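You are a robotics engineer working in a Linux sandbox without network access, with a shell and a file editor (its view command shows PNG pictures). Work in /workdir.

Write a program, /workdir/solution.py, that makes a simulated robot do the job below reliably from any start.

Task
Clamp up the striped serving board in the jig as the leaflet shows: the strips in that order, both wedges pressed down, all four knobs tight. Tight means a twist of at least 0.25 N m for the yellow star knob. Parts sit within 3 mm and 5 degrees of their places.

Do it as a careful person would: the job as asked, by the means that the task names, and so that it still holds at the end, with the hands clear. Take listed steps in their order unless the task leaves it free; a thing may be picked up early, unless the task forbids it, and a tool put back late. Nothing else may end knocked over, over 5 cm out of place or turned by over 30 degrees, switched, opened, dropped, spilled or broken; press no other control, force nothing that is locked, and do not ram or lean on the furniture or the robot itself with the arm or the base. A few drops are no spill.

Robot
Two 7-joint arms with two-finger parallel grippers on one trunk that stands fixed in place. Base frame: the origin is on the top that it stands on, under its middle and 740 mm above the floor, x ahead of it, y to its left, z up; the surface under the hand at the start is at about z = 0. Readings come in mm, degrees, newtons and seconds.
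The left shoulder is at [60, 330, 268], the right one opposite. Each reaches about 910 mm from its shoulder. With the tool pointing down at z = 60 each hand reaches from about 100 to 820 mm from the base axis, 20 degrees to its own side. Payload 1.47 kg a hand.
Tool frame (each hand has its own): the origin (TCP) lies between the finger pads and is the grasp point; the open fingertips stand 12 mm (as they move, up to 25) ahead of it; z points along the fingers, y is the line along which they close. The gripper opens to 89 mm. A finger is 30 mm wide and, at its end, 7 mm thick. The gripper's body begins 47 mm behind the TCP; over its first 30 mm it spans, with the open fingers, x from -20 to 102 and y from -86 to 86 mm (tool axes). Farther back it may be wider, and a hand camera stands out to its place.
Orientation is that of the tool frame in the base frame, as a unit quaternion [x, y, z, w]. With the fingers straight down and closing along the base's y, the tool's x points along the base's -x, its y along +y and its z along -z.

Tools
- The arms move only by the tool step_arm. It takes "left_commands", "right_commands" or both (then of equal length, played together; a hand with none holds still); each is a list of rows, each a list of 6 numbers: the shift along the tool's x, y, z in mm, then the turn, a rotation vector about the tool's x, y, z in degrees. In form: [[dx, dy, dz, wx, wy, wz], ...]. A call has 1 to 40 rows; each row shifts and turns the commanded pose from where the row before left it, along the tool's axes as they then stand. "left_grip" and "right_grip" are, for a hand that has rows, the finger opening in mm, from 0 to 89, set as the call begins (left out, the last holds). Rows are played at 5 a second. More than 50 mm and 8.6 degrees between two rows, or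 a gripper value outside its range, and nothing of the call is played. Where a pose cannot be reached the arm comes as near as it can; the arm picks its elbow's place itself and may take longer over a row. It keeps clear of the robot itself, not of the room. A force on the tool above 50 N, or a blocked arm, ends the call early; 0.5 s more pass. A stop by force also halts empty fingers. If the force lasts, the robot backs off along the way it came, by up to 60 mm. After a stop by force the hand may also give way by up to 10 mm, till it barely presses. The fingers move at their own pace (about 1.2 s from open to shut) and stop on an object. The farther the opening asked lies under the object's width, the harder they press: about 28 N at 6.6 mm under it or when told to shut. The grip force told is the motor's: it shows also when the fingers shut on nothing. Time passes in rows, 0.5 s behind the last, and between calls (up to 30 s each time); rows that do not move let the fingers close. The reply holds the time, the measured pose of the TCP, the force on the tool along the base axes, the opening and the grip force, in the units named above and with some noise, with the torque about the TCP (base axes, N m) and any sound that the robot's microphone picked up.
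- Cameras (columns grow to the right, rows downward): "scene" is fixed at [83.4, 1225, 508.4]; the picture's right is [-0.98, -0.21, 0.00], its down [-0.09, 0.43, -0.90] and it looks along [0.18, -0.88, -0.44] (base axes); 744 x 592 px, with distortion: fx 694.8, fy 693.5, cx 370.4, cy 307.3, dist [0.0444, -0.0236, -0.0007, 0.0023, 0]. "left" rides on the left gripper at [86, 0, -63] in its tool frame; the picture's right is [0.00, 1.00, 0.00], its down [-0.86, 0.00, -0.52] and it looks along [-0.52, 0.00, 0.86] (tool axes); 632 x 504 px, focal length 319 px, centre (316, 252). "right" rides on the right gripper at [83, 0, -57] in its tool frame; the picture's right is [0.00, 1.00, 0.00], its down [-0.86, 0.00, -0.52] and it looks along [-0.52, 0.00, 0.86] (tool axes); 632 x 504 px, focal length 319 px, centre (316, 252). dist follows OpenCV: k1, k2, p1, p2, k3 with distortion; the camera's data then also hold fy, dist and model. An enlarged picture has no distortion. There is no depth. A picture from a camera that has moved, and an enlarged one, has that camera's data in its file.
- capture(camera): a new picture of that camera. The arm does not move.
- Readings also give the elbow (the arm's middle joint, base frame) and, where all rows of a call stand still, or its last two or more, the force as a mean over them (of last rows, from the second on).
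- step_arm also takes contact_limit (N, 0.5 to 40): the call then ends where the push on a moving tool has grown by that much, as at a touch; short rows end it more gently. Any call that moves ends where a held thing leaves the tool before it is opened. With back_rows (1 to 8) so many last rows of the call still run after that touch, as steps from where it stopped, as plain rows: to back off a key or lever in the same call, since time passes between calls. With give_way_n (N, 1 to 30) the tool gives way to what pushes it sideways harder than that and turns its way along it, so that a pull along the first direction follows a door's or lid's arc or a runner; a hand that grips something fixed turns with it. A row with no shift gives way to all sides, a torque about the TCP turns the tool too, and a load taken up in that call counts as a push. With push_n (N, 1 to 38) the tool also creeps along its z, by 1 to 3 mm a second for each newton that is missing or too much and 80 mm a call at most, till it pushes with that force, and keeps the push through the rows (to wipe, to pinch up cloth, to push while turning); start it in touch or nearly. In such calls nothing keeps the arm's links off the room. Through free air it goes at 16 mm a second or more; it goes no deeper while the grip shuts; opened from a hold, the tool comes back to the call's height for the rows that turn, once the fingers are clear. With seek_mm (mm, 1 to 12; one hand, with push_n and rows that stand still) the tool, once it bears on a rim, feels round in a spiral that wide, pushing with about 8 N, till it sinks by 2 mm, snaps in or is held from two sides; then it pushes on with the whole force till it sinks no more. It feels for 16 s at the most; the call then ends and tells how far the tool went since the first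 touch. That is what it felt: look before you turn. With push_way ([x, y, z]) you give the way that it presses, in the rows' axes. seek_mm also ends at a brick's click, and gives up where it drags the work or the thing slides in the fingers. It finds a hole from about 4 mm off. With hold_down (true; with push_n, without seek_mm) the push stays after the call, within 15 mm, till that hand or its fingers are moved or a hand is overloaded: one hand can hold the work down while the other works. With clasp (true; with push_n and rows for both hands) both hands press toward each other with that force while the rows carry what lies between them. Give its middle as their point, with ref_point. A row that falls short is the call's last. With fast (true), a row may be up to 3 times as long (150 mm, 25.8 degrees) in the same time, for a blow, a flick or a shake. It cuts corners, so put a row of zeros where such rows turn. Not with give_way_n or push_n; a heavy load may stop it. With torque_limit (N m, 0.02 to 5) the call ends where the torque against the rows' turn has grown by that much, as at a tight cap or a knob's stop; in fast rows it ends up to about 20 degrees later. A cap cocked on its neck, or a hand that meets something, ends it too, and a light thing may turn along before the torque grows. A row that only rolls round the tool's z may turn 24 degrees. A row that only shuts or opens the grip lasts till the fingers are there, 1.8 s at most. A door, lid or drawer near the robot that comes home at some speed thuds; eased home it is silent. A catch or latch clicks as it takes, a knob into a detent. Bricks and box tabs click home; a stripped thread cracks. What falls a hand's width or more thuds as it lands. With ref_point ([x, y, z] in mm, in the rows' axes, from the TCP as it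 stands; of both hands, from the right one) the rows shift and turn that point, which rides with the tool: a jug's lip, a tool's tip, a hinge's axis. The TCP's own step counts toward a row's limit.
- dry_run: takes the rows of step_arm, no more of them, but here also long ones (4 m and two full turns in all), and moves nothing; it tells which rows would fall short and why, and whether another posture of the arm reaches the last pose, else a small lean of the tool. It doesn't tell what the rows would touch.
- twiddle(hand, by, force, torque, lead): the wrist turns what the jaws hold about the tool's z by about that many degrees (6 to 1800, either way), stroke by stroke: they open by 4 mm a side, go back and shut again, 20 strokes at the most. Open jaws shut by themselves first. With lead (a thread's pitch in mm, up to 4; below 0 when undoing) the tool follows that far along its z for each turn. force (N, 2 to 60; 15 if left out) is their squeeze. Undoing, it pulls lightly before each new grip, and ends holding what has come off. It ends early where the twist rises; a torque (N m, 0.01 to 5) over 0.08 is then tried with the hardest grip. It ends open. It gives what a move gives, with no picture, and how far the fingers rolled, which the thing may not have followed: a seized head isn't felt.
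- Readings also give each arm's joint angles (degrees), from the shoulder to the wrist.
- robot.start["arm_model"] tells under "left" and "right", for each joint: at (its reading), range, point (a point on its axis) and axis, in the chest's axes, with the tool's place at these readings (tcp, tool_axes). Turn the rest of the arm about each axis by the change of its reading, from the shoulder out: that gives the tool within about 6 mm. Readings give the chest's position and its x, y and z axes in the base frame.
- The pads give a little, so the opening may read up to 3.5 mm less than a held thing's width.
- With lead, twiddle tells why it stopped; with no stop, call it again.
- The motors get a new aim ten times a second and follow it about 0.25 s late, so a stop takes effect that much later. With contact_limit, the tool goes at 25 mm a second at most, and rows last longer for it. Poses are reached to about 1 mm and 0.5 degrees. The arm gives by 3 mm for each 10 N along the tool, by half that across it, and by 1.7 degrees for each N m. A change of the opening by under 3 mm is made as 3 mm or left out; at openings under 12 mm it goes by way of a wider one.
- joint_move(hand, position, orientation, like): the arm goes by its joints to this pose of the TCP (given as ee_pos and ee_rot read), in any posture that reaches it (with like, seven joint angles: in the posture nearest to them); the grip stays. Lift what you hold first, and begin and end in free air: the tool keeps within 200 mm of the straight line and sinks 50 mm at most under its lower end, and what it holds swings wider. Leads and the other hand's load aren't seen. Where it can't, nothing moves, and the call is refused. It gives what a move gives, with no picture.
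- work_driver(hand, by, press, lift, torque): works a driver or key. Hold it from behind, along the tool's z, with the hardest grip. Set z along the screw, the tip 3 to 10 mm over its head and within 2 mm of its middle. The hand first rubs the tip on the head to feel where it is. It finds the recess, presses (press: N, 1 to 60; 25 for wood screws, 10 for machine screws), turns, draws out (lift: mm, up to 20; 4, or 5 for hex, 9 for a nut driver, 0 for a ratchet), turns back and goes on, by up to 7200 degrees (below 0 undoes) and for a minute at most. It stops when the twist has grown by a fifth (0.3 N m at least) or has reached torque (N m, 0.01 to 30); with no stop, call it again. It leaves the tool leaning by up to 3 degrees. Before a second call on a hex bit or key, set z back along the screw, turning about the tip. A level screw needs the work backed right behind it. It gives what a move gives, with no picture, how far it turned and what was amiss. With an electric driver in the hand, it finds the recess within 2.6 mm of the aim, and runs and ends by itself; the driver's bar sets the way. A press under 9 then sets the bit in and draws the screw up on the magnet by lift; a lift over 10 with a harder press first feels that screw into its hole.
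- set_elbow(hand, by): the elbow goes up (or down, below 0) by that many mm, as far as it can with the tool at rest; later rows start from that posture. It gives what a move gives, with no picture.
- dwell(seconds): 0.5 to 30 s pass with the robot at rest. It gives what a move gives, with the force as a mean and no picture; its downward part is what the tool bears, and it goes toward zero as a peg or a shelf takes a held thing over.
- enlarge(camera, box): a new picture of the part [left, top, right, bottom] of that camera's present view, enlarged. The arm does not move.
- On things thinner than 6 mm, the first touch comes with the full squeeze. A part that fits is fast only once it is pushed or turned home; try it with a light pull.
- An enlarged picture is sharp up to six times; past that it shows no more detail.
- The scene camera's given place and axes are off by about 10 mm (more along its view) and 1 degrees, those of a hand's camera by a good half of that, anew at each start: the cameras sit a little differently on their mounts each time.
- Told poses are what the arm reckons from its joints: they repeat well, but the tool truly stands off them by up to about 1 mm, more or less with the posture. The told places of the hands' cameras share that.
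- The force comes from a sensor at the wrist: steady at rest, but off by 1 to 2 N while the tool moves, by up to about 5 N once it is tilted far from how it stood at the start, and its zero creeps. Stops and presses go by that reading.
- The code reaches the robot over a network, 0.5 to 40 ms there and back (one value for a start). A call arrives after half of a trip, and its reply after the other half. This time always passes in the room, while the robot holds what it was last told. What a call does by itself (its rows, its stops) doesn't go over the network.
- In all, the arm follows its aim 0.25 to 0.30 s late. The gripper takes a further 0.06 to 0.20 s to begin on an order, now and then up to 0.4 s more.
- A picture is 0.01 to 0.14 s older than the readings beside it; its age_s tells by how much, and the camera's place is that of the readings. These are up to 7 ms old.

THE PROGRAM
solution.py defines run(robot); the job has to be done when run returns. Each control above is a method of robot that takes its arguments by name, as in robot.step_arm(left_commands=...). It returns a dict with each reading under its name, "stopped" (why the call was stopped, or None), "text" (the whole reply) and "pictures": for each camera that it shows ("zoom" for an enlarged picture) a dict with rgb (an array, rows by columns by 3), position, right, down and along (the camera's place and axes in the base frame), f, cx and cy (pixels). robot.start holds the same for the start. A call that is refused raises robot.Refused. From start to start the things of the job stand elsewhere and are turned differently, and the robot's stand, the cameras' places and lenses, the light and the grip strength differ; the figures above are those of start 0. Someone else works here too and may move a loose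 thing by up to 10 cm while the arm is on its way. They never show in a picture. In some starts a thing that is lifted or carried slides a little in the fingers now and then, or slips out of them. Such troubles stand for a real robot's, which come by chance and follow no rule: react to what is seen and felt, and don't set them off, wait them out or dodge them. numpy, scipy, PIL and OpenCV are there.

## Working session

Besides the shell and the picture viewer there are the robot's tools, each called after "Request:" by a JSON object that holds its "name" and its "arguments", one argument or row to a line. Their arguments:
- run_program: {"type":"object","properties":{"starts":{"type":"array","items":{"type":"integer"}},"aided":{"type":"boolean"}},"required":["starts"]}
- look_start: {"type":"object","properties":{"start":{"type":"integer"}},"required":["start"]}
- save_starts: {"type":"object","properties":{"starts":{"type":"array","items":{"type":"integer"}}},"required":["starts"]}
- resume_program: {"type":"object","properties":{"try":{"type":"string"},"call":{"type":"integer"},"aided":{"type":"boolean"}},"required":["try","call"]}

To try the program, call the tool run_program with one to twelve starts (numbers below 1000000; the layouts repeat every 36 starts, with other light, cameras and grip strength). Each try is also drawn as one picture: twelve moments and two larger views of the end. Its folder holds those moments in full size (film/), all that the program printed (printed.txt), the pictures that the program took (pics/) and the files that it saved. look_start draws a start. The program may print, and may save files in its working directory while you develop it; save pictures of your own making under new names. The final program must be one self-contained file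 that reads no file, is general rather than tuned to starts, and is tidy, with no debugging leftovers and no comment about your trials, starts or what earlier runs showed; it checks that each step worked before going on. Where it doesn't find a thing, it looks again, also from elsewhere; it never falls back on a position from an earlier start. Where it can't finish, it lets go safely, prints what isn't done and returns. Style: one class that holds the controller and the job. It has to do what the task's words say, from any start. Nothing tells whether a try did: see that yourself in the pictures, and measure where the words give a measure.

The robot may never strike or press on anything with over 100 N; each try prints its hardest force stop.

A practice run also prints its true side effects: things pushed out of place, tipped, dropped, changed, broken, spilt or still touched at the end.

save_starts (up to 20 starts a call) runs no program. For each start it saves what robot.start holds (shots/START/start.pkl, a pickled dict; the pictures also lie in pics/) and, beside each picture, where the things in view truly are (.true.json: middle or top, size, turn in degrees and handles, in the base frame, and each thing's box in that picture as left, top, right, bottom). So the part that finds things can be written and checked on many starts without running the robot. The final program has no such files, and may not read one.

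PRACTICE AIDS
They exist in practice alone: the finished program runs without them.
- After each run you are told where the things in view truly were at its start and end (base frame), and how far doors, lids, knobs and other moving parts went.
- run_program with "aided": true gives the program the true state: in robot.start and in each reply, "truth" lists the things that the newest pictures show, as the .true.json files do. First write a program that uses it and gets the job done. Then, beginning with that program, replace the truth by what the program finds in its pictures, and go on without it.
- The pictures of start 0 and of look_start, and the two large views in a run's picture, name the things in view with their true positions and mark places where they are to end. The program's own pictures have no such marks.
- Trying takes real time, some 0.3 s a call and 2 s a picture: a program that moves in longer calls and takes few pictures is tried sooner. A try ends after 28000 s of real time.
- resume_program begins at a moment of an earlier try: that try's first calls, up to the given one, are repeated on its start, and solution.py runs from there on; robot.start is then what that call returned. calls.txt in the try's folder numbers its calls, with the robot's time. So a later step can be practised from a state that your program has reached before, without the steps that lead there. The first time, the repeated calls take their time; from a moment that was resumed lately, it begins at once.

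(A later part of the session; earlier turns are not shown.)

```bash
cd /workdir; cat src/c_things.py src/d_views.py
```

```text
# ---------------------------------------------------------------- the jig and the parts

# The jig's frame lies on the table under its middle, with y toward the fixed fence.
FLOOR, FENCE, BOARD, STUD_TOP, PITCH = 28.0, 93.0, 53.0, 79.0, 1.25
SCREWS = np.array([(x, y, 50.5) for x in (-135, 0, 135) for y in (-108, 108)])
STUDS = [(x, y) for x in (-96, 96) for y in (-108, 108)]
GUIDES = (-50, 50)
JIG = ([block((-150, 150), (-123, 123), (0, FLOOR))]
       + [block((-150, 150), (s * FENCE, s * 123), (FLOOR, 50.5)) for s in (-1, 1)]
       + [block((s * 128, s * 140), (-FENCE, FENCE), (FLOOR, 38)) for s in (-1, 1)]
       + [block((x - 18, x + 18), (-FENCE, -79), (FLOOR, 58)) for x in GUIDES]
       + [block((x - 4, x + 4), (y - 4, y + 4), (50, STUD_TOP)) for x, y in STUDS])
# The hands keep off what lies past the table's ends, as seen from the jig, and past its far edge.
BEYOND = ([block((150, 1200), (s * 720, s * 1200), (0, 320)) for s in (-1, 1)]
          + [block((820, 1200), (-1200, 1200), (0, 900))])


def ring(radii, angles, z):
    angles = np.radians(angles)
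    return np.c_[radii * np.cos(angles), radii * np.sin(angles), np.full(len(angles), z)]


def knob_solids():
    """The hub and five lobes, one of them along y."""
    spread = np.arange(-36, 37, 12)
    radii = 18.2 + 1.6 * np.cos(np.radians(5 * spread))
    solids = [np.vstack([ring(10.5, np.arange(0, 360, 30), z) for z in (-11, -3)])]
    for lobe in range(90, 450, 72):
        levels = [ring(radii * share, lobe + spread, z)
                  for share, z in ((1, -3), (1, 9), (0.9, 11))]
        solids.append(np.vstack(levels + [(0, 0, -3), (0, 0, 11)]))
    return solids


def stack_planes(solids):
    """The planes of several convex solids, repeated to one length."""
    longest = max(map(len, solids))
    return np.array([np.resize(planes, (longest, 4)) for planes in solids])


def edge_samples(solids):
    """Points along the solids' edges with the edge's way and the normals of its two faces."""
    hulls, rows = [ConvexHull(solid) for solid in solids], []
    for hull in hulls:
        for face, (corner, neighbours) in enumerate(zip(hull.simplices, hull.neighbors)):
            for k, other in enumerate(neighbours):
                first, second = hull.equations[[face, other], :3]
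                if other < face or first @ second > 0.999:
                    continue
                start, end = hull.points[np.delete(corner, k)]
                length = norm(end - start)
                count = max(1, round(length / (6 if length > 100 else 3)))
                rows += [(start + (end - start) * (i + 0.5) / count, (end - start) / length,
                          first, second) for i in range(count)]
    planes = stack_planes([np.unique(hull.equations.round(4), axis=0) for hull in hulls])
    rows = np.array(rows)
    outside = rows[:, 0] + 0.3 * (rows[:, 2] + rows[:, 3])
    buried = (np.einsum("skj,nj->nsk", planes[..., :3], outside) + planes[..., 3] < 0).all(2).any(1)
    return rows[~buried], planes


def grasps(sections, boxes):
    """Tool poses round each section (its frame closes along y), with widths and costs."""
    rows = []
    for section, width, cost in sections:
        ways = list(product(range(0, 360, 15), (6, 2, -2, -6), (0, 180)))
        frames = np.array([section @ turn(y=angle) @ downward(camera)
                           @ shift(z=depth - fingertip(width)) for angle, depth, camera in ways])
        free = clearance(frames, hand_boxes(width + 8), boxes) > 1
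        rows += [(frame, width, cost + (6 - way[1]) / 8)
                 for frame, way, good in zip(frames, ways, free) if good]
    return Record(**{name: np.array([row[k] for row in rows])
                     for k, name in enumerate(("frame", "width", "cost"))})


def part_kind(name, colour, count, boxes, rests, twins, sections, solids=None):
    """Rests are the ways it can lie, the usual one first; twins the turns that leave it the same."""
    solids = solids or [corners(box) for box in boxes]
    points = np.vstack(solids)
    edges, planes = edge_samples(solids)
    return Record(name=name, colour=colour, count=count, boxes=boxes, points=points, edges=edges,
                  planes=planes, twins=twins, grasps=grasps(sections, boxes),
                  size=np.ptp(points, axis=0), long=np.ptp(points[:, 0]) > 200,
                  rests=[shift(z=-moved(rest, points)[:, 2].min()) @ rest for rest in rests])


def bar_kind(name, colour, count, length, width, height):
    box = shift(), np.array([length, width, height]) / 2
    sections = [(shift(x) @ turn(x=roll), across, abs(x) / 90)
                for x in (0, -45, 45, -80, 80) for roll, across in ((0, width), (90, height))]
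    return part_kind(name, colour, count, [box], [shift(), turn(x=90)],
                     [shift(), turn(z=180), turn(x=180), turn(y=180)], sections)


CHERRY = bar_kind("cherry strip", "cherry", 2, 250, 24, 25)
NARROW = bar_kind("narrow maple strip", "maple", 2, 250, 14, 25)
WALNUT = bar_kind("walnut strip", "walnut", 2, 250, 18, 25)
WIDE = bar_kind("wide maple strip", "maple", 1, 250, 28, 25)
OAK = bar_kind("oak bar", "oak", 2, 248, 28, 18)
PRESSURE_BAR = part_kind(
    "pressure bar", "green", 1,
    [block((-125, 125), (-10, 10), (-12, 12)), block((-22.5, 22.5), (-7, 7), (12, 32))],
    [shift(), turn(x=90)], [shift(), turn(z=180)],
    [(shift(z=23), 14, 0)] + [(shift(x) @ turn(x=roll), across, 1) for x in (-60, 60)
                              for roll, across in ((0, 20), (90, 24))])
WEDGE = part_kind(
    "wedge", "red", 2,
    [block((-12, 12), (-11.5, 11.5), (0, 30)), block((-12, 12), (-7.3, 11.5), (-30, 0))],
    [turn(x=82), turn(x=-90), turn(x=180), turn(y=90), turn(y=-90), shift()], [shift()],
    [(shift(0, 3, z) @ turn(z=90), 24, cost) for z, cost in ((14, 0), (20, 0.3), (0, 0.3))]
    + [(shift(0, 3, 0) @ turn(x=90), 60, 1)],
    [np.array([(x, y, z) for x in (-12, 12)
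               for y, z in ((11.5, 30), (11.5, -30), (-3.1, -30), (-11.5, 30))])])
KNOB = part_kind(
    "knob", "yellow", 4, post(0, 0, 18, (-3, 11)) + post(0, 0, 10.5, (-11, -3)),
    [turn(x=a) for a in (0, 90, 180, 50, -50)], [turn(z=a) for a in range(0, 360, 72)],
    [(turn(z=a), 35.5, 0) for a in range(0, 360, 72)], knob_solids())
STAND = part_kind("wedge stand", "oak", 1, [block((-50, 50), (-22, 22), (-15, 15))],
                  [shift()], [shift(), turn(z=180)], [])
PARTS = (CHERRY, NARROW, WALNUT, WIDE, OAK, PRESSURE_BAR, WEDGE, KNOB)
KINDS = PARTS + (STAND,)
STRIPS = (CHERRY, NARROW, WALNUT, WIDE, WALNUT, NARROW, CHERRY)


def lies_as(kind, frame, rest):
    """Whether a part lies on the table in this rest."""
    return any((abs((frame @ twin - rest)[2]) < (0.1, 0.1, 0.1, 4)).all() for twin in kind.twins)


# ---------------------------------------------------------------- pictures

# Shades of each material: log red/green, log blue/green and log brightness, against the table's.
PALETTE = {
    "cherry": [(0.45, -0.34, 0.5), (0.46, -0.37, -0.3), (0.30, -0.14, 0.7)],
    "walnut": [(0.35, -0.19, 0.0), (0.34, -0.20, -0.7), (0.24, -0.09, 0.2)],
    "maple": [(0.02, -0.13, 1.05), (0.06, -0.16, 0.5), (0.07, -0.18, 0.0), (-0.07, -0.08, 1.15)],
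    "oak": [(0.16, -0.27, 0.8), (0.19, -0.34, -0.1), (0.11, -0.14, 0.9)],
    "green": [(-0.31, -0.27, 0.6), (-0.27, -0.31, -0.2), (-0.24, -0.12, 0.7)],
    "red": [(0.76, -0.14, 0.1), (0.79, -0.17, -0.7), (0.58, -0.07, 0.3)],
    "yellow": [(0.18, -0.90, 0.7), (0.2, -0.85, 0.0), (0.08, -0.58, 0.9)],
    "ground": [(0, 0, -0.8), (0, 0, -0.2), (0, 0, 0.3), (-0.05, 0.01, 0.8), (-0.06, 0.05, 1.2),
               (0.04, -0.06, -0.2), (-0.23, 0.24, 0.4), (-0.2, 0.22, -0.4)]}
FAMILIES = (("cherry", "walnut"), ("maple", "oak"), ("green",), ("red",), ("yellow",))


def make_view(picture, tool, mount, opening):
    """A hand camera's picture with its place, and how like each material its pixels look."""
    rgb = np.asarray(picture["rgb"], np.uint8)
    logs = np.log(cv2.GaussianBlur(rgb.astype(np.float32), (0, 0), 0.8) + 8)
    shade = np.dstack([logs[..., ::2] - logs[..., 1:2], logs[..., 1]])
    upper = shade[:2 * len(shade) // 3:4, ::4].reshape(-1, 3)
    grey = upper[(abs(upper - (0.06, -0.08, 4.35)) < (0.2, 0.2, 0.9)).all(1)]
    if len(grey):
        grey = grey[grey[:, 2] <= np.percentile(grey[:, 2], 70)]
    shade -= np.median(grey, axis=0) if len(grey) else np.float32((0.06, -0.08, 4.35))
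    red, blue, level = (np.ascontiguousarray(plane) for plane in shade.transpose(2, 0, 1))
    squares = {colour: np.min([(red - r) ** 2 + (blue - b) ** 2 + ((level - l) / 7) ** 2
                             for r, b, l in shades], 0) for colour, shades in PALETTE.items()}
    odds = {colour: 1 / (square + 0.002) ** 3 for colour, square in squares.items()}
    odds["maple"] += odds["ground"] * 9 * (logs[..., 1] > np.log(250))
    total = sum(odds.values()) / 255
    like = {family: sum(odds[colour] for colour in family) for family in FAMILIES}
    like = {key: (value / total).astype(np.uint8) for key, value in {**like, **odds}.items()}
    return Record(rgb=rgb, like=like, blue=blue - red, tool=tool, opening=opening,
                  camera=tool @ mount, focal=picture["f"],
                  centre=np.array([picture["cx"], picture["cy"]]) - 0.5)


def project(view, points):
    local = moved(inv(view.camera), points)
    return local[..., :2] / np.maximum(local[..., 2:], 1) * view.focal + view.centre


def onto(view, pixels, z):
    """Where the pixels' rays meet the level z."""
    flat = (np.asarray(pixels, float) - view.centre) / view.focal
    rays = flat @ view.camera[:3, :2].T + view.camera[:3, 2]
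    eye = view.camera[:3, 3]
    return eye + rays * (z - eye[2]) / np.minimum(rays[..., 2:], -0.01)


def sample(image, pixels):
    """The image at a table of pixel positions."""
    return cv2.remap(image, np.float32(pixels), None, cv2.INTER_LINEAR).astype(np.float32)


def within(view, pixels, margin=2):
    return ((pixels > margin) & (pixels < np.array(view.blue.shape[::-1]) - 1 - margin)).all(-1)


def grid(xs, ys, z):
    return np.stack(np.broadcast_arrays(xs[None, :], ys[:, None], z), -1)


def box_planes(boxes):
    normals = np.array([np.vstack([frame[:3, :3].T, -frame[:3, :3].T]) for frame, _ in boxes])
    middles = np.array([frame[:3, 3] for frame, _ in boxes])
    halves = np.array([np.tile(half, 2) for _, half in boxes])
    return np.dstack([normals, -np.einsum("bkj,bj->bk", normals, middles) - halves])


def hidden(eye, points, planes):
    """Which points have one of the convex solids between them and the eye."""
    start = planes[..., :3] @ eye + planes[..., 3]
    end = np.einsum("skj,nj->nsk", planes[..., :3], points) + planes[..., 3]
    share = start / np.where(abs(start - end) < 1e-9, 1e-9, start - end)
    enter = np.where(end < start, share, 0).max(2)
    leave = np.where(end >= start, share, 1).min(2)
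    return (np.maximum(enter, 0) < np.minimum(leave, 1)).any(1)


def own_hand(view):
    """The fingers and knuckles, a little enlarged, that stand in a hand camera's view."""
    return grown(carried(view.tool, hand_boxes(view.opening)[:7]), 2)


def paint_over(image, view, boxes, value):
    """Fills the image with a value wherever the view shows one of the boxes."""
    for box in grown(boxes, 2):
        if (moved(inv(view.camera), corners(box))[:, 2] > 10).all():
            cv2.fillConvexPoly(image, cv2.convexHull(np.int32(project(view, corners(box)).round())),
                               value)


def best_match(chart, xs, ys, reach, shape):
    """How well and where a shape best matches a chart; it gives its inside and its surround."""
    cell = xs[1] - xs[0]
    steps = np.arange(-reach, reach + 1, cell)
    matches = []
    for yaw in np.arange(0, 180, 100 * cell / reach):
        x, y, _ = abs(moved(turn(z=-yaw), grid(steps, steps, 0.0))).transpose(2, 0, 1)
        inside, surround = shape(x, y)
        weights = np.float32(inside / inside.sum() - surround / surround.sum())
        _, score, _, (column, row) = cv2.minMaxLoc(cv2.matchTemplate(chart, weights, cv2.TM_CCORR))
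        matches.append((score, shift(xs[column] + reach, ys[row] + reach) @ turn(z=yaw)))
    return max(matches, key=lambda match: match[0])


# ---------------------------------------------------------------- seeing the jig

def outline_jig(views, middle, reach, cell):
    """The jig's frame, to about a cell, from where its blue fences and rails lie."""
    def fences(x, y):
        inside = (x < 150) & (y < 123) & ((y > FENCE) | (x > 127) & (x < 140))
        return inside, ~inside

    xs, ys = (np.arange(m - r, m + r, cell) for m, r in zip(middle, reach))
    votes = seen = 0
    for view in views:
        pixels = project(view, grid(xs, ys, 46.0))
        votes = votes + sample(np.float32(view.blue > 0.3), pixels)
        seen = seen + within(view, pixels)
    score, frame = best_match(np.float32(votes / np.maximum(seen, 1)), xs, ys, 200, fences)
    return frame if score > 0.35 else None


def guides_side(views, jig):
    """Positive if the wedge guides show on the side where the frame has them."""
    spots = np.array([[(x + dx, side * -y, 56) for x in GUIDES for dx in (-15.5, 15.5)
                       for y in (82, 85, 88)] for side in (1, -1)])
    blue = sum(sample(np.clip(view.blue, 0, 0.4), project(view, moved(jig, spots)))
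               for view in views)
    return blue[0].mean() - blue[1].mean()


def find_screws(view, jig, slack, covers=()):
    """The numbers and pixels of those of the fences' screw heads that the view shows."""
    steps = np.arange(-slack - 9, slack + 9.1, 0.5)
    radius = norm(grid(steps, steps, 0.0), axis=2)
    core = radius[2 * slack:-2 * slack, 2 * slack:-2 * slack]
    head = (core > 4).astype(np.float32)
    planes = box_planes(own_hand(view) + list(covers))
    numbers, pixels = [], []
    for number, screw in enumerate(SCREWS):
        rim = moved(jig, screw + ring(7.0, np.arange(0, 360, 60), 0.5))
        if (not within(view, project(view, rim)).all()
                or hidden(view.camera[:3, 3], rim, planes).any()):
            continue
        patch = sample(view.blue, project(view, moved(jig, screw + grid(steps, steps, 0.0))))
        match = cv2.matchTemplate(patch, head, cv2.TM_CCOEFF_NORMED)
        _, score, _, (column, row) = cv2.minMaxLoc(match)
        if score > 0.6 and 0 < min(column, row) and max(column, row) < len(match) - 1:
            offsets = grid(steps[18:-18], steps[18:-18], 0.0)
            near = norm(offsets - offsets[row, column], axis=2) < 3
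            offset = np.average(offsets[near], 0, np.maximum(match[near] - 0.8 * score, 0))
            numbers.append(number)
            pixels.append(project(view, moved(jig, screw + offset)))
    return numbers, np.reshape(pixels, (-1, 2))


def fit_screws(views, jig, slack, covers=(), arm=None):
    """The jig's frame and how many screws agree with it.

    If an arm is given, its camera's mount and its joints' zeros are put right as well.
    """
    found = [find_screws(view, jig, slack, covers) for view in views]

    def misses(change):
        frame = jig @ shift(*change[:2]) @ turn(z=change[2])
        out = []
        for view, (numbers, pixels) in zip(views, found):
            if arm:
                view.tool = view.told @ tool_error(arm, view.joints, change[9:])
                view.camera = view.tool @ arm.mount @ twist(change[3:9])
            out.append((project(view, moved(frame, SCREWS[numbers])) - pixels).ravel())
        return np.concatenate(out + [change / doubts])

    doubts = np.repeat((30, 10, 20, 2, 0.4), (2, 1, 3, 3, 7))[:None if arm else 3]
    change = least_squares(misses, 0 * doubts, loss="soft_l1", f_scale=0.4).x
    change = least_squares(misses, change, loss="cauchy", f_scale=0.6).x
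    agreed = (norm(misses(change)[:-len(change)].reshape(-1, 2), axis=1) < 1.5).sum()
    if arm:
        arm.mount, arm.zeros = arm.mount @ twist(change[3:9]), change[9:]
    return jig @ shift(*change[:2]) @ turn(z=change[2]), agreed


def find_leaflet(view, jig):
    """The bright leaflet behind the jig as a box that leans back from its foot."""
    xs = np.arange(140, 330, 3.0) + jig[0, 3]
    pixels = project(view, grid(xs, np.arange(-100, 101, 10.0) + jig[1, 3], 0.0))
    shown = within(view, pixels)
    brightness = np.ma.median(np.ma.array(sample(view.rgb, pixels).min(2), mask=~shown), axis=0)
    bright = (brightness > 0.8 * brightness.max()).filled(True)
    foot = shift(xs[bright.argmax()] - 6, jig[1, 3]) @ turn(y=24)
    return carried(foot, [block((0, 200), (-232, 232), (0, 305))])
```

```bash
cd /workdir; cat src/e_parts.py src/f_plans.py
```

```text
# ---------------------------------------------------------------- seeing the parts

# How far a part may be off its guessed pose: shifts and turns in the base's axes.
LYING, ASLANT = (15, 15, 0.3, 0.2, 0.2, 10), (15, 15, 14, 8, 8, 10)


def family(kind):
    return next(group for group in FAMILIES if kind.colour in group)


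def silhouette(kind, frame, view, planes):
    """The outline's points that the view shows, their outward normals, and their share of all."""
    eye = moved(inv(frame), view.camera[:3, 3])
    points, way, first, second = kind.edges.transpose(1, 0, 2)
    sight = eye - points
    rim = (first * sight).sum(1) * (second * sight).sum(1) < 0
    points, normals = points[rim], np.cross(way[rim], sight[rim])
    normals *= np.sign((normals * (first + second)[rim]).sum(1))[:, None]
    normals /= norm(normals, axis=1)[:, None] + 1e-9
    if len(kind.planes) > 1:
        beside = points + 0.5 * normals
        outer = ~hidden(eye, 2 * beside - eye, kind.planes)
        points, normals = points[outer], normals[outer]
    points, normals = moved(frame, points), normals @ frame[:3, :3].T
    shown = within(view, project(view, points), 5)
    sight = view.camera[:3, 3] - points
    beside = points + normals + 2 * sight / norm(sight, axis=1)[:, None]
    shown[shown] = ~hidden(view.camera[:3, 3], beside[shown], planes)
    return points[shown], normals[shown], shown.sum() / max(len(shown), 1)


def find_edges(kind, view, points, normals, reach):
    """For each outline point: how far out the picture has the edge, how clear, and mm a pixel."""
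    pixel = moved(inv(view.camera), points)[:, 2:] / view.focal
    steps = np.linspace(-1, 1, 33)
    offsets = steps * np.maximum(reach, 3 * pixel)
    stride = np.maximum(pixel, reach / 16)

    def profile(image, strides):
        along = (offsets + strides * stride)[..., None] * normals[:, None]
        return sample(image, project(view, points[:, None] + along))

    like = view.like[family(kind)]
    drop = (np.maximum(profile(like, -1), profile(like, -2.5))
            - np.minimum(profile(like, 2.5), profile(like, 4))) / 255
    inner, outer = profile(view.rgb, -0.7), profile(view.rgb, 0.7)
    change = norm(inner - outer, axis=2) / ((inner + outer).mean(2) + 120)
    strength = np.clip(drop, 0.02, 0.6) * change * np.exp(-steps ** 2 / 2)
    best = strength.argmax(1)
    weight = np.maximum(strength - 0.7 * strength.max(1, keepdims=True), 0) + 1e-12
    weight *= abs(np.arange(len(steps)) - best[:, None]) <= 4
    clear = np.clip(4 * drop[np.arange(len(best)), best] - 0.4, 0, 1)
    return np.average(offsets, 1, weight), clear, pixel[:, 0]


def fit_part(kind, frame, views, covers, reach, play=LYING):
    """Draws a part's outline onto the edges in the views; play is how far it may be off.

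    Its score is high if edges pin it down every way, its agreement if none speak against it.
    """
    planes = [box_planes(own_hand(view) + covers) for view in views]
    total, stiffness, glare = np.zeros(6), 1 / np.array(play, float) ** 2, 0.3
    for span in [s for s in (14, 9, 6, 4, 2.5) if s <= reach] + [1.5, 1.5]:
        rows = []
        for view, screen in zip(views, planes):
            points, normals, _ = silhouette(kind, frame, view, screen)
            if len(points) > 3:
                lever = np.radians(np.cross(points - frame[:3, 3], normals))
                rows.append((np.c_[normals, lever], *find_edges(kind, view, points, normals, span)))
        if not rows:
            return Record(kind=kind, frame=frame, score=0.0, agreement=0.0)
        slopes, offset, clear, pixel = (np.concatenate(column) for column in zip(*rows))
        left = offset - glare * pixel
        for width in (1, 0.4, 0.2):
            weight = clear / (1 + (left / np.maximum(width * span, 0.7 * pixel)) ** 2) / pixel ** 2
            step = np.linalg.solve(slopes.T * weight @ slopes + np.diag(stiffness),
                                   slopes.T * weight @ (offset - glare * pixel) - stiffness * total)
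            glare = np.clip(np.median((offset - slopes @ step) / pixel), -0.3, 0.9)
            left = offset - glare * pixel - slopes @ step
        total += step
        frame = pose((turn(*step[3:]) @ frame)[:3, :3], frame[:3, 3] + step[:3])
    agree = clear * np.exp(-(left / (pixel + (0.25 if len(views) == 1 else 0.7))) ** 2 / 2)
    flat = slopes[:, :2]
    shown, agreed = flat.T @ flat + np.eye(2), flat.T * agree @ flat
    score, agreement = (np.sqrt(abs(np.linalg.eigvals(inv(shown) @ found)).min() * agree.mean())
                        for found in (agreed, agreed + np.eye(2)))
    return Record(kind=kind, frame=frame, score=score, agreement=agreement)


def face_pixels(kind, frame, view, covers):
    """Pixels a little inside a part's outline."""
    points, normals, _ = silhouette(kind, frame, view, box_planes(own_hand(view) + covers))
    return project(view, points - 5 * normals)


def resemblance(kind, frame, views, covers):
    """How well a part's inside matches its kind, 0 to 1: its shade, and holes in oak bars only."""
    shades, holes = [], []
    for view in views:
        pixels = face_pixels(kind, frame, view, covers)[None]
        if pixels.size:
            shades.append(sample(view.like[kind.colour], pixels).mean() / 255)
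        if kind in (OAK, WIDE) and abs(frame[2, 2]) > 0.8:
            top = np.sign(frame[2, 2]) * kind.size[2] / 2
            for end in (-1, 1):
                spots = moved(frame, [(end * x, 0, top) for x in (108, 96, 119)])
                pixels = project(view, spots)
                if within(view, pixels).all() and not hidden(
                        view.camera[:3, 3], spots, box_planes(own_hand(view) + covers)).any():
                    hole, *wood = sample(view.rgb, pixels[None])[0].mean(1)
                    holes.append((hole < 0.75 * min(wood)) == (kind is OAK))
    return float(np.mean(holes or shades or [0]))


def blobs(view, group, covers):
    """Outlines of the patches of a colour family that no cover accounts for."""
    mask = np.uint8(view.like[group] > 127)
    paint_over(mask, view, covers, 0)
    mask = cv2.morphologyEx(mask, cv2.MORPH_OPEN, np.ones((5, 5), np.uint8))
    return [line[:, 0] for line in cv2.findContours(mask, cv2.RETR_EXTERNAL, cv2.CHAIN_APPROX_NONE)[0]]


def distinct(kind, frames):
    kept = []
    for frame in frames:
        if all(abs(frame - other @ twin).max() > 0.1 for other in kept for twin in kind.twins):
            kept.append(frame)
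    return kept


def guesses(kind, view, outline):
    """Frames in which a part of this kind, lying on the table, could make the outline."""
    frames = []
    for rest in kind.rests:
        size = np.ptp(moved(rest, kind.points), axis=0)
        middle, sides, yaw = cv2.minAreaRect(np.float32(onto(view, outline, size[2] / 2)[:, :2]))
        if not 0.55 * size[:2].max() < max(sides) < 2.3 * size[:2].max() or min(sides) < 8:
            continue
        for quarter in range(4):
            spare = (np.roll(sides, quarter) - size[:2]) / 2
            turned = shift(*middle) @ turn(z=yaw + 90 * quarter)
            if not kind.long:
                frames.append(turned @ rest)
            elif (sides[0] > sides[1]) == (quarter % 2 == 0):
                ways = [(-s, s) if abs(s) > limit else (0,) for s, limit in zip(spare, (10, 14))]
                frames += [turned @ shift(x, y) @ rest for x, y in product(*ways)]
    return distinct(kind, frames)


def heap_guesses(kind, view, spot, reach, covers):
    """Frames near a spot, the likeliest first, for a part that may lie aslant or on other things."""
    like = view.like[family(kind)].copy()
    paint_over(like, view, covers, 100)
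    found = []
    for rest, level in product(kind.rests, (0, 25, 52)):
        length, width, height = np.ptp(moved(rest, kind.points), axis=0) / 2
        width = min(width, 14) if kind.long else width
        span = int(np.hypot(length, width)) + 20

        def footprint(x, y):
            beyond = np.maximum(x - length, y - width)
            return beyond < 0, (beyond > 5) & (beyond < 17)

        xs, ys = (np.arange(m - reach - span, m + reach + span, 3.0) for m in spot[:2])
        chart = sample(like, project(view, grid(xs, ys, level + height))) / 255
        score, frame = best_match(chart, xs, ys, span, footprint)
        turns = (product((0, 180), (0, -10, 10) if level else (0,)) if kind.long
                 else product(range(0, 360, 45), (0,)))
        found += [(score, raised(frame, level) @ turn(z=yaw) @ turn(y=pitch) @ rest)
                  for yaw, pitch in turns if score > 0.4]
    return distinct(kind, [frame for _, frame in sorted(found, key=lambda pair: -pair[0])])


def best_fit(choices, views, covers, play=LYING):
    """The best of several (kind, frame) guesses after fitting; usual rests are a little favoured."""
    fits = [fit_part(kind, frame, views, covers, 14, play) for kind, frame in choices]
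    for fit in fits:
        fit.rank = fit.score
        if fit.score > 0.3:
            fit.rank += (0.25 * resemblance(fit.kind, fit.frame, views, covers)
                         + 0.1 * lies_as(fit.kind, fit.frame, fit.kind.rests[0]))
    return max(fits, key=lambda fit: fit.rank, default=Record(score=0.0))


# ---------------------------------------------------------------- choosing poses and ways

STILL = [0.0] * 6
UP, OUTWARD = [np.array([0.0, 0.0, 1.0])], list(ring(0.92, range(0, 360, 45), 0.4))


def rows_along(frames, step, angle):
    """Rows for step_arm that lead straight from each frame to the next."""
    rows = []
    for start, end in zip(frames, frames[1:]):
        change = untwist(inv(start) @ end)
        count = int(max(norm(change[:3]) / step, norm(change[3:]) / angle)) + 1
        share = change / count
        rows += [np.r_[share[:3] @ turn(*share[3:] * k)[:3, :3], share[3:]].tolist()
                 for k in range(count)]
    return rows


def cheapest(plans):
    return min(plans, key=lambda plan: plan.cost)


def reach_costs(arm, tools, obstacles):
    """What each tool pose costs the arm, with its forearm clear of the obstacles."""
    joints, costs = inverse(arm, tools)
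    good = np.isfinite(costs)
    if good.any():
        spots = link_spots(arm, joints[good])[:, 4:]
        room = clearance(spots, [cube(42)], obstacles).reshape(len(spots), -1).min(1)
        costs[good] += np.where(room > 0, np.maximum(1 - room / 30, 0), np.inf)
    return costs


def grasp_costs(arm, kind, frame, obstacles, costs, spare):
    """Adds to the costs of a kind's grasps those of coming down to it, or leaving it, at frame."""
    tools = frame @ kind.grasps.frame
    tilt = np.degrees(np.arccos(np.clip(-tools[:, 2, 2], -1, 1)))
    costs = np.where(tilt < 56, costs + (tilt / 35) ** 2, np.inf)
    for width in np.unique(kind.grasps.width):
        some = np.flatnonzero(np.isfinite(costs) & (kind.grasps.width == width))
        shut = clearance(tools[some], hand_boxes(width), obstacles)
        low, near, high = (clearance(withdrawn(tools[some], height), hand_boxes(width + spare),
                                     obstacles) for height in (0, 8, 55))
        free = (np.minimum(shut, low) > 1.5) & (high > 4)
        costs[some] += np.where(free, np.maximum(1 - near / 10, 0), np.inf)
    for height in (0, 70):
        some = np.flatnonzero(np.isfinite(costs))
        if len(some):
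            costs[some] += reach_costs(arm, withdrawn(tools[some], height), obstacles) / 2
    return costs


def sweep(first, last):
    """The postures on the joints' straight way, a few degrees apart."""
    return np.linspace(first, last, int(abs(last - first).max() / 3) + 2)


def exits(arm, frame, joints, body, obstacles, way):
    """Poses that the hand gets to freely on a straight way from a frame, with their postures."""
    lengths = np.arange(0, max(440 - frame[2, 3], 1) if way[2] == 1 else 250, 15)
    frames = np.array([shift(*length * way) @ frame for length in lengths])
    postures, costs = inverse(arm, frames, joints)
    postures[0], costs[0] = joints, 0
    room = clearance(frames, body, obstacles)
    free = np.logical_and.accumulate((room > min(room[0] - 1, 2)) & np.isfinite(costs))
    steps = {k for k in (0, 2, 4, 7, 11, 16, 22, free.sum() - 1) if way[2] < 1 <= k or way[2] == 1}
    return [Record(frame=frames[k], joints=postures[k], length=lengths[k], room=room[k])
            for k in sorted(steps) if k < free.sum()]


def outlooks(mount, middle, distances):
    """Tool poses whose camera has this point a little above its picture's centre, with costs."""
    frames, costs = [], []
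    for yaw, tilt, (rank, distance) in product(range(0, 360, 30), (20, 5, 35, 50, -10),
                                               enumerate(distances)):
        frame = downward(yaw, tilt)
        frame[:3, 3] = middle - moved(frame @ mount, (0, -0.12 * distance, distance))
        frames.append(frame)
        costs.append(abs(tilt - 20) / 25 + rank)
    return np.array(frames), np.array(costs)
```

```bash
cd /workdir; sed -n 1,470p src/g_job.py
```

```text
# ---------------------------------------------------------------- the controller and the job

# Where to try next, in the jig's frame, when a part catches on its way in.
ALONG_RAILS = [(x, 0) for x in (3, -3, 6, -6, 9, -9)]
ROUND_GUIDE = [(0, -2), (0, 2), (1.5, 0), (-1.5, 0), (0, -4), (0, 4), (3, 0), (-3, 0), (0, -6), (0, 6)]
ROUND_STUD = np.vstack([ring(2.5, (90, 270, 30, 210, 150, 330), 0),
                        ring(5.0, (90, 270, 45, 225, 135, 315, 0, 180), 0)])[:, :2]


class BoardClamper:
    """Works with one hand at a time, while the other one waits at its side."""

    def __init__(self, robot):
        self.robot, self.state = robot, dict(robot.start)
        chest = pose(np.transpose(self.state["chest axes"]), self.state["chest position"])
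        self.arms = {}
        for hand in HANDS:
            model, picture = self.state["arm_model"][hand], self.state["pictures"][hand]
            axes = np.transpose([picture["right"], picture["down"], picture["along"]])
            self.arms[hand] = Record(
                at=np.array(model["at"]), range=np.array(model["range"]), zeros=np.zeros(7),
                point=moved(chest, model["point"]), axis=np.array(model["axis"]) @ chest[:3, :3].T,
                tool=chest @ pose(np.transpose(model["tool_axes"]), model["tcp"]),
                mount=inv(self.told(hand)) @ pose(axes, picture["position"]))
        self.room = [block((560, 1200), (-1200, 1200), (0, 290))]
        self.hand, self.loads, self.aim, self.setbacks = HANDS[0], {}, shift(), []
        self.jig, self.loose, self.placed, self.knobs = None, [], [], {}

    # ------------------------------------------------------------ readings and plain moves

    @property
    def load(self):
        return self.loads.get(self.hand)

    def told(self, hand):
        return pose(Rotation.from_quat(self.state[hand + "_ee_rot"]).as_matrix(),
                    self.state[hand + "_ee_pos"])

    def tool(self, hand=None):
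        hand = hand or self.hand
        arm = self.arms[hand]
        return self.told(hand) @ tool_error(arm, self.state[hand + "_joint angles"], arm.zeros)

    def reading(self, name):
        return np.array(self.state[f"{self.hand}_{name}"])

    def call(self, control, **arguments):
        """Runs a control and returns why it stopped, if it did."""
        try:
            reply = getattr(self.robot, control)(**arguments)
        except self.robot.Refused:
            return "refused"
        self.state.update(reply)
        if self.load and ("left the tool" in (reply.get("stopped") or "")
                          or self.reading("opening") < self.load.width - 4):
            del self.loads[self.hand]
            raise RuntimeError("the part slipped out of the fingers")
        return reply.get("stopped") or ""

    def play(self, rows, **options):
        """Plays the rows; false if something stopped them."""
        return not any(self.call("step_arm", **{self.hand + "_commands": rows[first:first + 40]},
                                 **options) for first in range(0, len(rows), 40))

    def grip(self, opening):
        self.play([STILL], **{self.hand + "_grip": float(min(opening, 89))})

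    def move(self, *frames, step=40, **options):
        return self.play(rows_along([self.tool(), *frames], step, 8) + [STILL], **options)

    def reach(self, *frames, exact=True):
        """Moves through free air to the last of the frames; where it can't, it backs off."""
        start = frames[-2] if len(frames) > 1 else self.tool()
        for _ in range(3):
            free = self.move(*frames)
            frames = frames[-1:]
            distance, angle = apart(self.tool(), frames[0])
            if not free or max(distance, 2 * angle) < (1.5 if exact else 6) or distance > 40:
                break
        if not free or distance > 6 or angle > 3:
            if apart(self.tool(), start)[0] < 150:
                self.move(start)
            raise RuntimeError("the arm fell short" if free else "the arm met something")

    def rise(self, height):
        self.reach(raised(self.tool(), height), exact=False)

    def feel(self, target, force, slow):
        """Moves toward the target till it touches, slowly at the end; the distance left."""
        way = self.tool()[:3, 3] - target[:3, 3]
        if norm(way) < slow + 5 or self.move(shift(*way * slow / norm(way)) @ target,
                                             step=5, contact_limit=force):
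            self.move(target, step=2, contact_limit=force)
        return (self.tool()[:3, 3] - target[:3, 3]) @ way / norm(way)

    # ------------------------------------------------------------ moving about the room

    def surroundings(self, hand, margin=0):
        """The room and the rest of the robot, as they stand while this hand works."""
        other = other_hand(hand)
        tool, joints = self.tool(other), self.state[other + "_joint angles"]
        if other == self.hand:
            tool = self.parking(other)
            joints = inverse(self.arms[other], tool)[0]
        return (self.room + stand_boxes([arm.point[0] for arm in self.arms.values()], margin)
                + arm_boxes(self.arms[other], joints, margin)
                + grown(carried(tool, hand_boxes(self.state[other + "_opening"])), margin))

    def covers(self, but=None, hand=None, margin=0):
        """Everything above the table that a hand can meet or that can hide a part from it."""
        boxes = self.surroundings(hand or self.hand, margin)
        if self.jig is not None:
            boxes += carried(self.jig, JIG)
        for part in self.loose + self.placed:
            if part is not but:
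                boxes += carried(part.frame, part.kind.boxes)
        for holder, load in self.loads.items():
            if holder != self.hand and load is not but:
                boxes += carried(self.tool(holder) @ load.held, load.kind.boxes)
        return boxes

    def obstacles(self, but=None, hand=None, ground=0, margin=SELF_MARGIN):
        """The covers and the table; a higher ground allows for things that lie there unseen."""
        table = block((-1200, 1200), (-1200, 1200), (-500, ground))
        return self.covers(but, hand, margin) + [table]

    def body(self):
        """The hand with its load, in the tool's frame."""
        load = carried(self.load.held, self.load.kind.boxes) if self.load else []
        return hand_boxes(self.reading("opening")) + load

    def route(self, goal, ways):
        """The nearest pair of exits from the hand and the goal with a clear way of the joints between."""
        arm, body = self.arms[self.hand], self.body()
        close, obstacles = (self.obstacles(ground=30, margin=SELF_MARGIN - less) for less in (0, 10))
        ends = product(*([end for way in ways for end in exits(arm, frame, joints, body, close, way)]
                         for frame, joints in ((self.tool(), self.reading("joint angles")),
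                                               (goal, inverse(arm, goal)[0][0]))))
        ends = sorted(ends, key=lambda pair: pair[0].length + pair[1].length)
        for margin in (20, 8):
            roomy = [pair for pair in ends if min(pair[0].room, pair[1].room) > margin - 10]
            for first, last in roomy[::1 + len(roomy) // 150]:
                postures = sweep(first.joints, last.joints)
                if (clearance(forward(arm, postures)[0], body, obstacles).min() > margin
                        and clearance(link_spots(arm, postures)[:, 4:], [cube(36)], obstacles).min() > 0):
                    return first, last
        return None

    def travel(self, goal, detour=True):
        """Goes up, across by the joints, and down; by way of the open middle if need be."""
        self.aim = goal
        distance, angle = apart(self.tool(), goal)
        if norm((goal - self.tool())[:2, 3]) > 10 or angle > 10:
            ends = self.route(goal, UP) or self.route(goal, UP + OUTWARD)
            if not ends and not detour:
                raise RuntimeError("there is no way there")
            if not ends:
                side = np.sign(self.arms[self.hand].point[0][1])
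                self.travel(shift(350, 80 * side, 330) @ downward(180), False)
                return self.travel(goal, False)
            if ends[0].length:
                self.reach(ends[0].frame, exact=False)
            self.swing(ends[1])
        if max(apart(self.tool(), goal)) > 1.5:
            self.reach(goal)

    def swing(self, end):
        """Goes by the joints in short hops, which keep to the way that was checked."""
        arm, joints = self.arms[self.hand], self.reading("joint angles")
        hops = np.linspace(joints, end.joints, int(abs(end.joints - joints)[:6].max() / 50) + 2)
        for first, last in zip(hops, hops[1:]):
            frames = forward(arm, sweep(first, last))[0]
            goal = end.frame if np.array_equal(last, hops[-1]) else frames[-1]
            told = goal @ inv(tool_error(arm, last, arm.zeros))
            stopped = self.call("joint_move", hand=self.hand, position=told[:3, 3].tolist(),
                                orientation=Rotation.from_matrix(told[:3, :3]).as_quat().tolist(),
                                like=last.tolist())
            if stopped == "refused":
                way = [*frames[4:-1:4], goal]
                rows = rows_along([self.tool(), *way], 200, 45)
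                if "fall short" in self.robot.dry_run(**{self.hand + "_commands": rows})["text"]:
                    raise RuntimeError("the robot is in its own way")
                self.reach(*way, exact=False)
            elif stopped:
                raise RuntimeError("the arm met something")

    def parking(self, hand):
        """Out to the side and a little back, where the shoulder's bulge is out of the way."""
        x, y, _ = self.arms[hand].point[0]
        return shift(x, y, 500) @ turn(z=115 * np.sign(y)) @ shift(370) @ downward()

    def use(self, hand):
        if hand != self.hand:
            self.travel(self.parking(self.hand))
            self.hand = hand

    def pose_costs(self, hand, frames, body, margin):
        """What it costs a hand to go to each of the frames; infinite if it can't be there."""
        obstacles = self.obstacles(hand=hand, ground=min(margin, 25), margin=max(24 - margin, 10))
        costs = np.where(clearance(frames, body, obstacles) > margin, 0.0, np.inf)
        free = np.isfinite(costs)
        if free.any():
            costs[free] += reach_costs(self.arms[hand], frames[free], obstacles)
        return costs + self.blame(hand, frames) + [
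            np.dot(apart(self.tool(hand), frame), (1 / 500, 1 / 150)) for frame in frames]

    def blame(self, hand, frames):
        """Costs for those of the frames at or under which this hand has had trouble before."""
        costs = np.zeros(len(frames))
        for failed, aim in self.setbacks:
            alike = (frames[:, :3, :3] * aim[:3, :3]).sum((1, 2)) > 2.9
            costs += 2 * alike * (failed == hand) * (norm((frames - aim)[:, :2, 3], axis=1) < 20)
        return costs

    def go_to_any(self, frames, opening, height):
        """Takes an empty hand to this height over the handiest of the frames, and returns that."""
        for hand, limit in ((self.hand, 5), (other_hand(self.hand), 9), (self.hand, 12)):
            costs = self.pose_costs(hand, raised(np.array(frames), height), hand_boxes(opening), 3)
            if costs.min() < limit:
                self.use(hand)
                self.grip(opening)
                self.travel(raised(frames[costs.argmin()], height))
                return frames[costs.argmin()]
        raise RuntimeError("neither hand gets there")

    # ------------------------------------------------------------ looking

    def look(self):
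        self.call("capture", camera=self.hand)
        picture = self.state["pictures"][self.hand]
        view = make_view(picture, self.tool(), self.arms[self.hand].mount, self.reading("opening"))
        view.hand, view.told, view.joints = self.hand, self.told(self.hand), self.reading("joint angles")
        return view

    def share_shown(self, hand, tool, points, planes):
        """The share of the points that the open hand's camera would show from this pose."""
        picture = self.robot.start["pictures"][hand]
        camera = tool @ self.arms[hand].mount
        local = moved(inv(camera), points)
        field = 0.92 * np.array([picture["cx"], picture["cy"]]) / picture["f"]
        body = self.body() if self.load else hand_boxes(89)
        fingers = box_planes(carried(tool, body[:7] + body[11:]))
        return np.mean((abs(local[:, :2]) < field * local[:, 2:]).all(1)
                       & ~hidden(camera[:3, 3], points, np.vstack([fingers, planes])))

    def look_at(self, points, distance, but=None, unlike=(), stay=False):
        """A view of the points, from another side than the views given as unlike.

        The other hand takes it if it sees much better, unless this one is to stay at work.
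        """
        middle, options, loaded = points.mean(0), [], bool(self.load)
        for hand, toll in ((self.hand, 0), (other_hand(self.hand), 3)):
            if toll and (stay or loaded or any(cost < toll + 2 for cost, _, _ in options)):
                break
            frames, costs = outlooks(self.arms[hand].mount, middle, distance * np.array([1, 1.25, 1.6]))
            costs += self.pose_costs(hand, frames, self.body() if loaded else hand_boxes(89), 25)
            for view in unlike:
                sides = [eye / norm(eye, axis=-1, keepdims=True) for eye in (
                    (frames @ self.arms[hand].mount)[:, :3, 3] - middle, view.camera[:3, 3] - middle)]
                costs += 5 * np.maximum(1 - norm(sides[0] - sides[1], axis=1) / 0.6, 0)
            planes = box_planes(self.covers(but, hand))
            options += [(toll + costs[k] + 8 - 8 * self.share_shown(hand, frames[k], points, planes),
                         hand, frames[k]) for k in np.argsort(costs)[:40] if np.isfinite(costs[k])]
        for _, hand, frame in sorted(options, key=lambda option: option[0])[:4]:
            try:
                self.use(hand)
                self.travel(frame)
                if not loaded and self.reading("opening") < 85:
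                    self.grip(89)
                return self.look()
            except RuntimeError as trouble:
                if loaded and not self.load:
                    raise
                print(f"Looking from elsewhere: {trouble}.")
        raise RuntimeError("there is nowhere to look from")

    def look_over(self, x, y, distance, **options):
        steps = np.array([-0.3, 0, 0.3]) * distance
        return self.look_at(grid(x + steps, y + steps, 65.0).reshape(-1, 3), distance, **options)

    def find_jig(self):
        """Looks over the table till the jig shows, and returns the views taken."""
        views = []
        for y in (100, -150, 400, -400):
            views.append(self.look_over(380, y * (1 if self.hand == "left" else -1), 440))
            self.jig = outline_jig(views, (400, 0), (400, 700), 5)
            if self.jig is not None:
                return views
        raise RuntimeError("the jig isn't to be seen")

    def calibrate(self, views):
        """Finds how this hand's camera and joints sit, from the jig's screws in views that differ widely."""
        screws, hand, arm = moved(self.jig, SCREWS + (0, 0, 2)), self.hand, self.arms[self.hand]
        frames = np.concatenate([outlooks(arm.mount, screws.mean(0) + (0, aside, 0), (200, 290, 400))[0]
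                                 for aside in (-130, 0, 130)])
        planes, costs = box_planes(self.covers()), self.pose_costs(hand, frames, hand_boxes(89), 40)
        frames = [frame for frame, cost in zip(frames, costs)
                  if cost < 4 and self.share_shown(hand, frame, screws, planes) > 0.6]
        for _ in range(min(len(frames), 9)):
            self.travel(max(frames, key=lambda frame: min(
                np.dot(apart(view.tool, frame), (1, 2)) for view in views)))
            views.append(self.look())
        for slack in (18, 8, 4):
            jig, agreed = fit_screws(views, self.jig, slack, arm=arm)
            self.jig = jig @ turn(z=0 if guides_side(views, jig) > 0 else 180)
        if agreed < 20:
            raise RuntimeError("too few of the jig's screws were found")

    def track_jig(self, *views, guess=None):
        """Follows the jig, which is loose, by its screws; false if the views don't settle it."""
        jig, covers = self.jig if guess is None else guess, self.covers()
        covers = covers + carried(self.tool(), self.body()[11:]) if guess is None else []
        for slack in (6,) if guess is None else (14, 5):
            jig, agreed = fit_screws(views, jig, slack, covers)
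        distance, angle = apart(self.jig, jig)
        if agreed < (2 if distance < 3 and angle < 1 else 4):
            return False
        for part in self.placed:
            part.frame = jig @ inv(self.jig) @ part.frame
        self.jig = jig
        return True

    def refind_jig(self):
        """Looks at the whole jig from farther and farther off till its place is settled."""
        views = []
        for distance in (280, 360, 440):
            screws = moved(self.jig, SCREWS + (0, 0, 2))
            views.append(self.look_at(screws, distance, unlike=views, stay=True))
            if self.track_jig(views[-1]):
                return
            jig = outline_jig(views, self.jig[:2, 3], (340, 340), 4)
            if jig is not None and self.track_jig(
                    *views, guess=jig @ turn(z=180 * (apart(jig, self.jig)[1] > 90))):
                return
        raise RuntimeError("the jig's screws aren't to be seen")

    def hover(self, frame):
        """Takes the hand to a pose in the jig's frame and sees that the jig is where it was."""
        self.travel(self.jig @ frame)
        if not self.track_jig(self.look()):
            self.refind_jig()
            self.travel(self.jig @ frame)

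    def notice(self, view):
        """Brings the list of loose parts up to date with a view."""
        for part in list(self.loose):
            covers = self.covers(part)
            if silhouette(part.kind, part.frame, view, box_planes(own_hand(view) + covers))[2] > 0.6:
                fit = fit_part(part.kind, part.frame, [view], covers, 9)
                distance = apart(view.camera, fit.frame)[0]
                if fit.agreement < 0.5:
                    self.forget(part)
                elif fit.score > 0.7 and distance < part.distance:
                    part.frame, part.distance = fit.frame, distance
        for group in FAMILIES:
            while any([self.recognise(view, group, outline)
                       for outline in blobs(view, group, self.covers())]):
                pass

    def forget(self, part):
        self.loose = [other for other in self.loose if other is not part]

    def recognise(self, view, group, outline):
        """Lists the part that makes an outline, if there is one."""
        x, y, _ = onto(view, outline, 10).mean(0)
        if not (-100 < x < 750 and abs(y - self.jig[1, 3]) < 680
                and norm(view.camera[:3, 3] - (x, y, 0)) < 750):
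            return False
        covers = self.covers()
        part = best_fit([(kind, frame) for kind in KINDS if kind.colour in group
                         for frame in guesses(kind, view, outline)], [view], covers)
        solid = covers[len(self.room):]
        if part.score < 0.68 or clearance(part.frame, part.kind.boxes, solid)[0] < -6:
            return False
        part.distance = apart(view.camera, part.frame)[0]
        self.loose.append(part)
        return True

    def surplus(self, kind):
        return sum(part.kind is kind for part in self.loose + self.placed) - kind.count

    def missing(self, kinds):
        return [kind for kind in kinds if self.surplus(kind) < 0]

    def heap_choices(self, kind, view, spot, reach):
        """Guesses for a fallen part, told apart from the listed things of its colour."""
        alike = [box for part in self.loose + self.placed if family(part.kind) == family(kind)
                 for box in carried(part.frame, part.kind.boxes)]
        frames = heap_guesses(kind, view, spot, reach, self.surroundings(view.hand) + alike)
        return [(kind, frame) for frame in frames]

    def scan(self, x, y, kinds):
        """Looks round a spot for parts on the table, then for these kinds on top of things."""
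        view = self.look_over(x, y, 330)
        self.notice(view)
        for kind in kinds:
            if self.missing([kind]):
                for _, frame in self.heap_choices(kind, view, (x, y), 200)[:1]:
                    self.inspect(Record(kind=kind, frame=frame))

    def search(self, kinds):
        """Looks round the table till all parts of these kinds are listed."""
        for part in list(self.loose):
            if (self.surplus(part.kind) > 0 and part.distance > 0
                    and family(part.kind) in map(family, self.missing(kinds))):
                self.inspect(part)
        for x, ys in ((130, (200, -200, 0, 450, -450)), (400, (400, -400, 0))):
            for y in ys:
                if self.missing(kinds):
                    self.scan(x, self.jig[1, 3] + y, kinds)

    def survey(self):
        for self.hand in HANDS:
            self.rise(max(380 - self.tool()[2, 3], 1))
        for self.hand in HANDS[::-1]:
            self.travel(self.parking(self.hand))
        views = self.find_jig()
        self.room = find_leaflet(views[-1], self.jig) + carried(shift(y=self.jig[1, 3]), BEYOND)
        for hand in sorted(HANDS, key=lambda hand: hand != self.hand):
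            self.use(hand)
            side = 1 if hand == "left" else -1
            own = [self.look_over(330, self.jig[1, 3] + side * 330, 440, stay=True)]
            own += [view for view in views if view.hand == hand]
            self.calibrate(own)
            for view in own:
                self.notice(view)
        self.search(KINDS)

    def inspect(self, part):
        """Looks closely at a loose part, from two sides unless it is plain how it lies."""
        points = moved(part.frame, np.vstack([corners(box) for box in part.kind.boxes]))
        if not any(lies_as(part.kind, part.frame, rest) for rest in part.kind.rests):
            points[:, 2] = np.maximum(points[:, 2], BOARD + 2)
        kinds, views = [kind for kind in KINDS if family(kind) == family(part.kind)], []
        while len(views) < 2:
            views.append(self.look_at(points, 140 + part.kind.size.max() / 2, part, views, bool(views)))
            outline = project(views[-1], moved(part.frame, part.kind.points))
            fit = best_fit([(part.kind, part.frame)] + [
                (kind, frame) for kind in kinds for frame in guesses(kind, views[-1], outline)],
                views, self.covers(part))
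            plain = fit.score > 0.8 and any(lies_as(fit.kind, fit.frame, rest) for rest in fit.kind.rests)
            if plain and fit.kind.long:
                break
        self.forget(part)
        if not plain:
            choices = [choice for kind in self.missing(kinds)
                       for choice in self.heap_choices(kind, views[0], part.frame[:2, 3], 70)]
            aslant = best_fit(choices + [(fit.kind, fit.frame)], views, self.covers(), ASLANT)
            if aslant.score > fit.score + 0.08 and (
                    aslant.kind.long or clearance(aslant.frame, aslant.kind.boxes, self.covers())[0] < 4):
                fit = aslant
        if fit.score > 0.6:
            fit.distance = 0
            self.loose.append(fit)
        self.notice(views[-1])

    def check(self, kind, goal, slack):
        """Sees that a part of this kind is at its place in the jig, and lists it."""
        points = moved(self.jig @ goal, np.vstack([corners(box) for box in kind.boxes]))
        points[:, 2] = max(points[:, 2].max(), BOARD) + 2
        views = []
        while len(views) < 3:
            views.append(self.look_at(points, 260, unlike=views))
            if not self.track_jig(views[-1]):
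                self.refind_jig()
            fit = fit_part(kind, self.jig @ goal, views[-1:], self.covers(), 6)
            miss = abs(untwist(inv(self.jig @ goal) @ fit.frame))
            if fit.agreement > 0.6 and (miss < (3, slack, 3, 3, 3, slack)).all():
```

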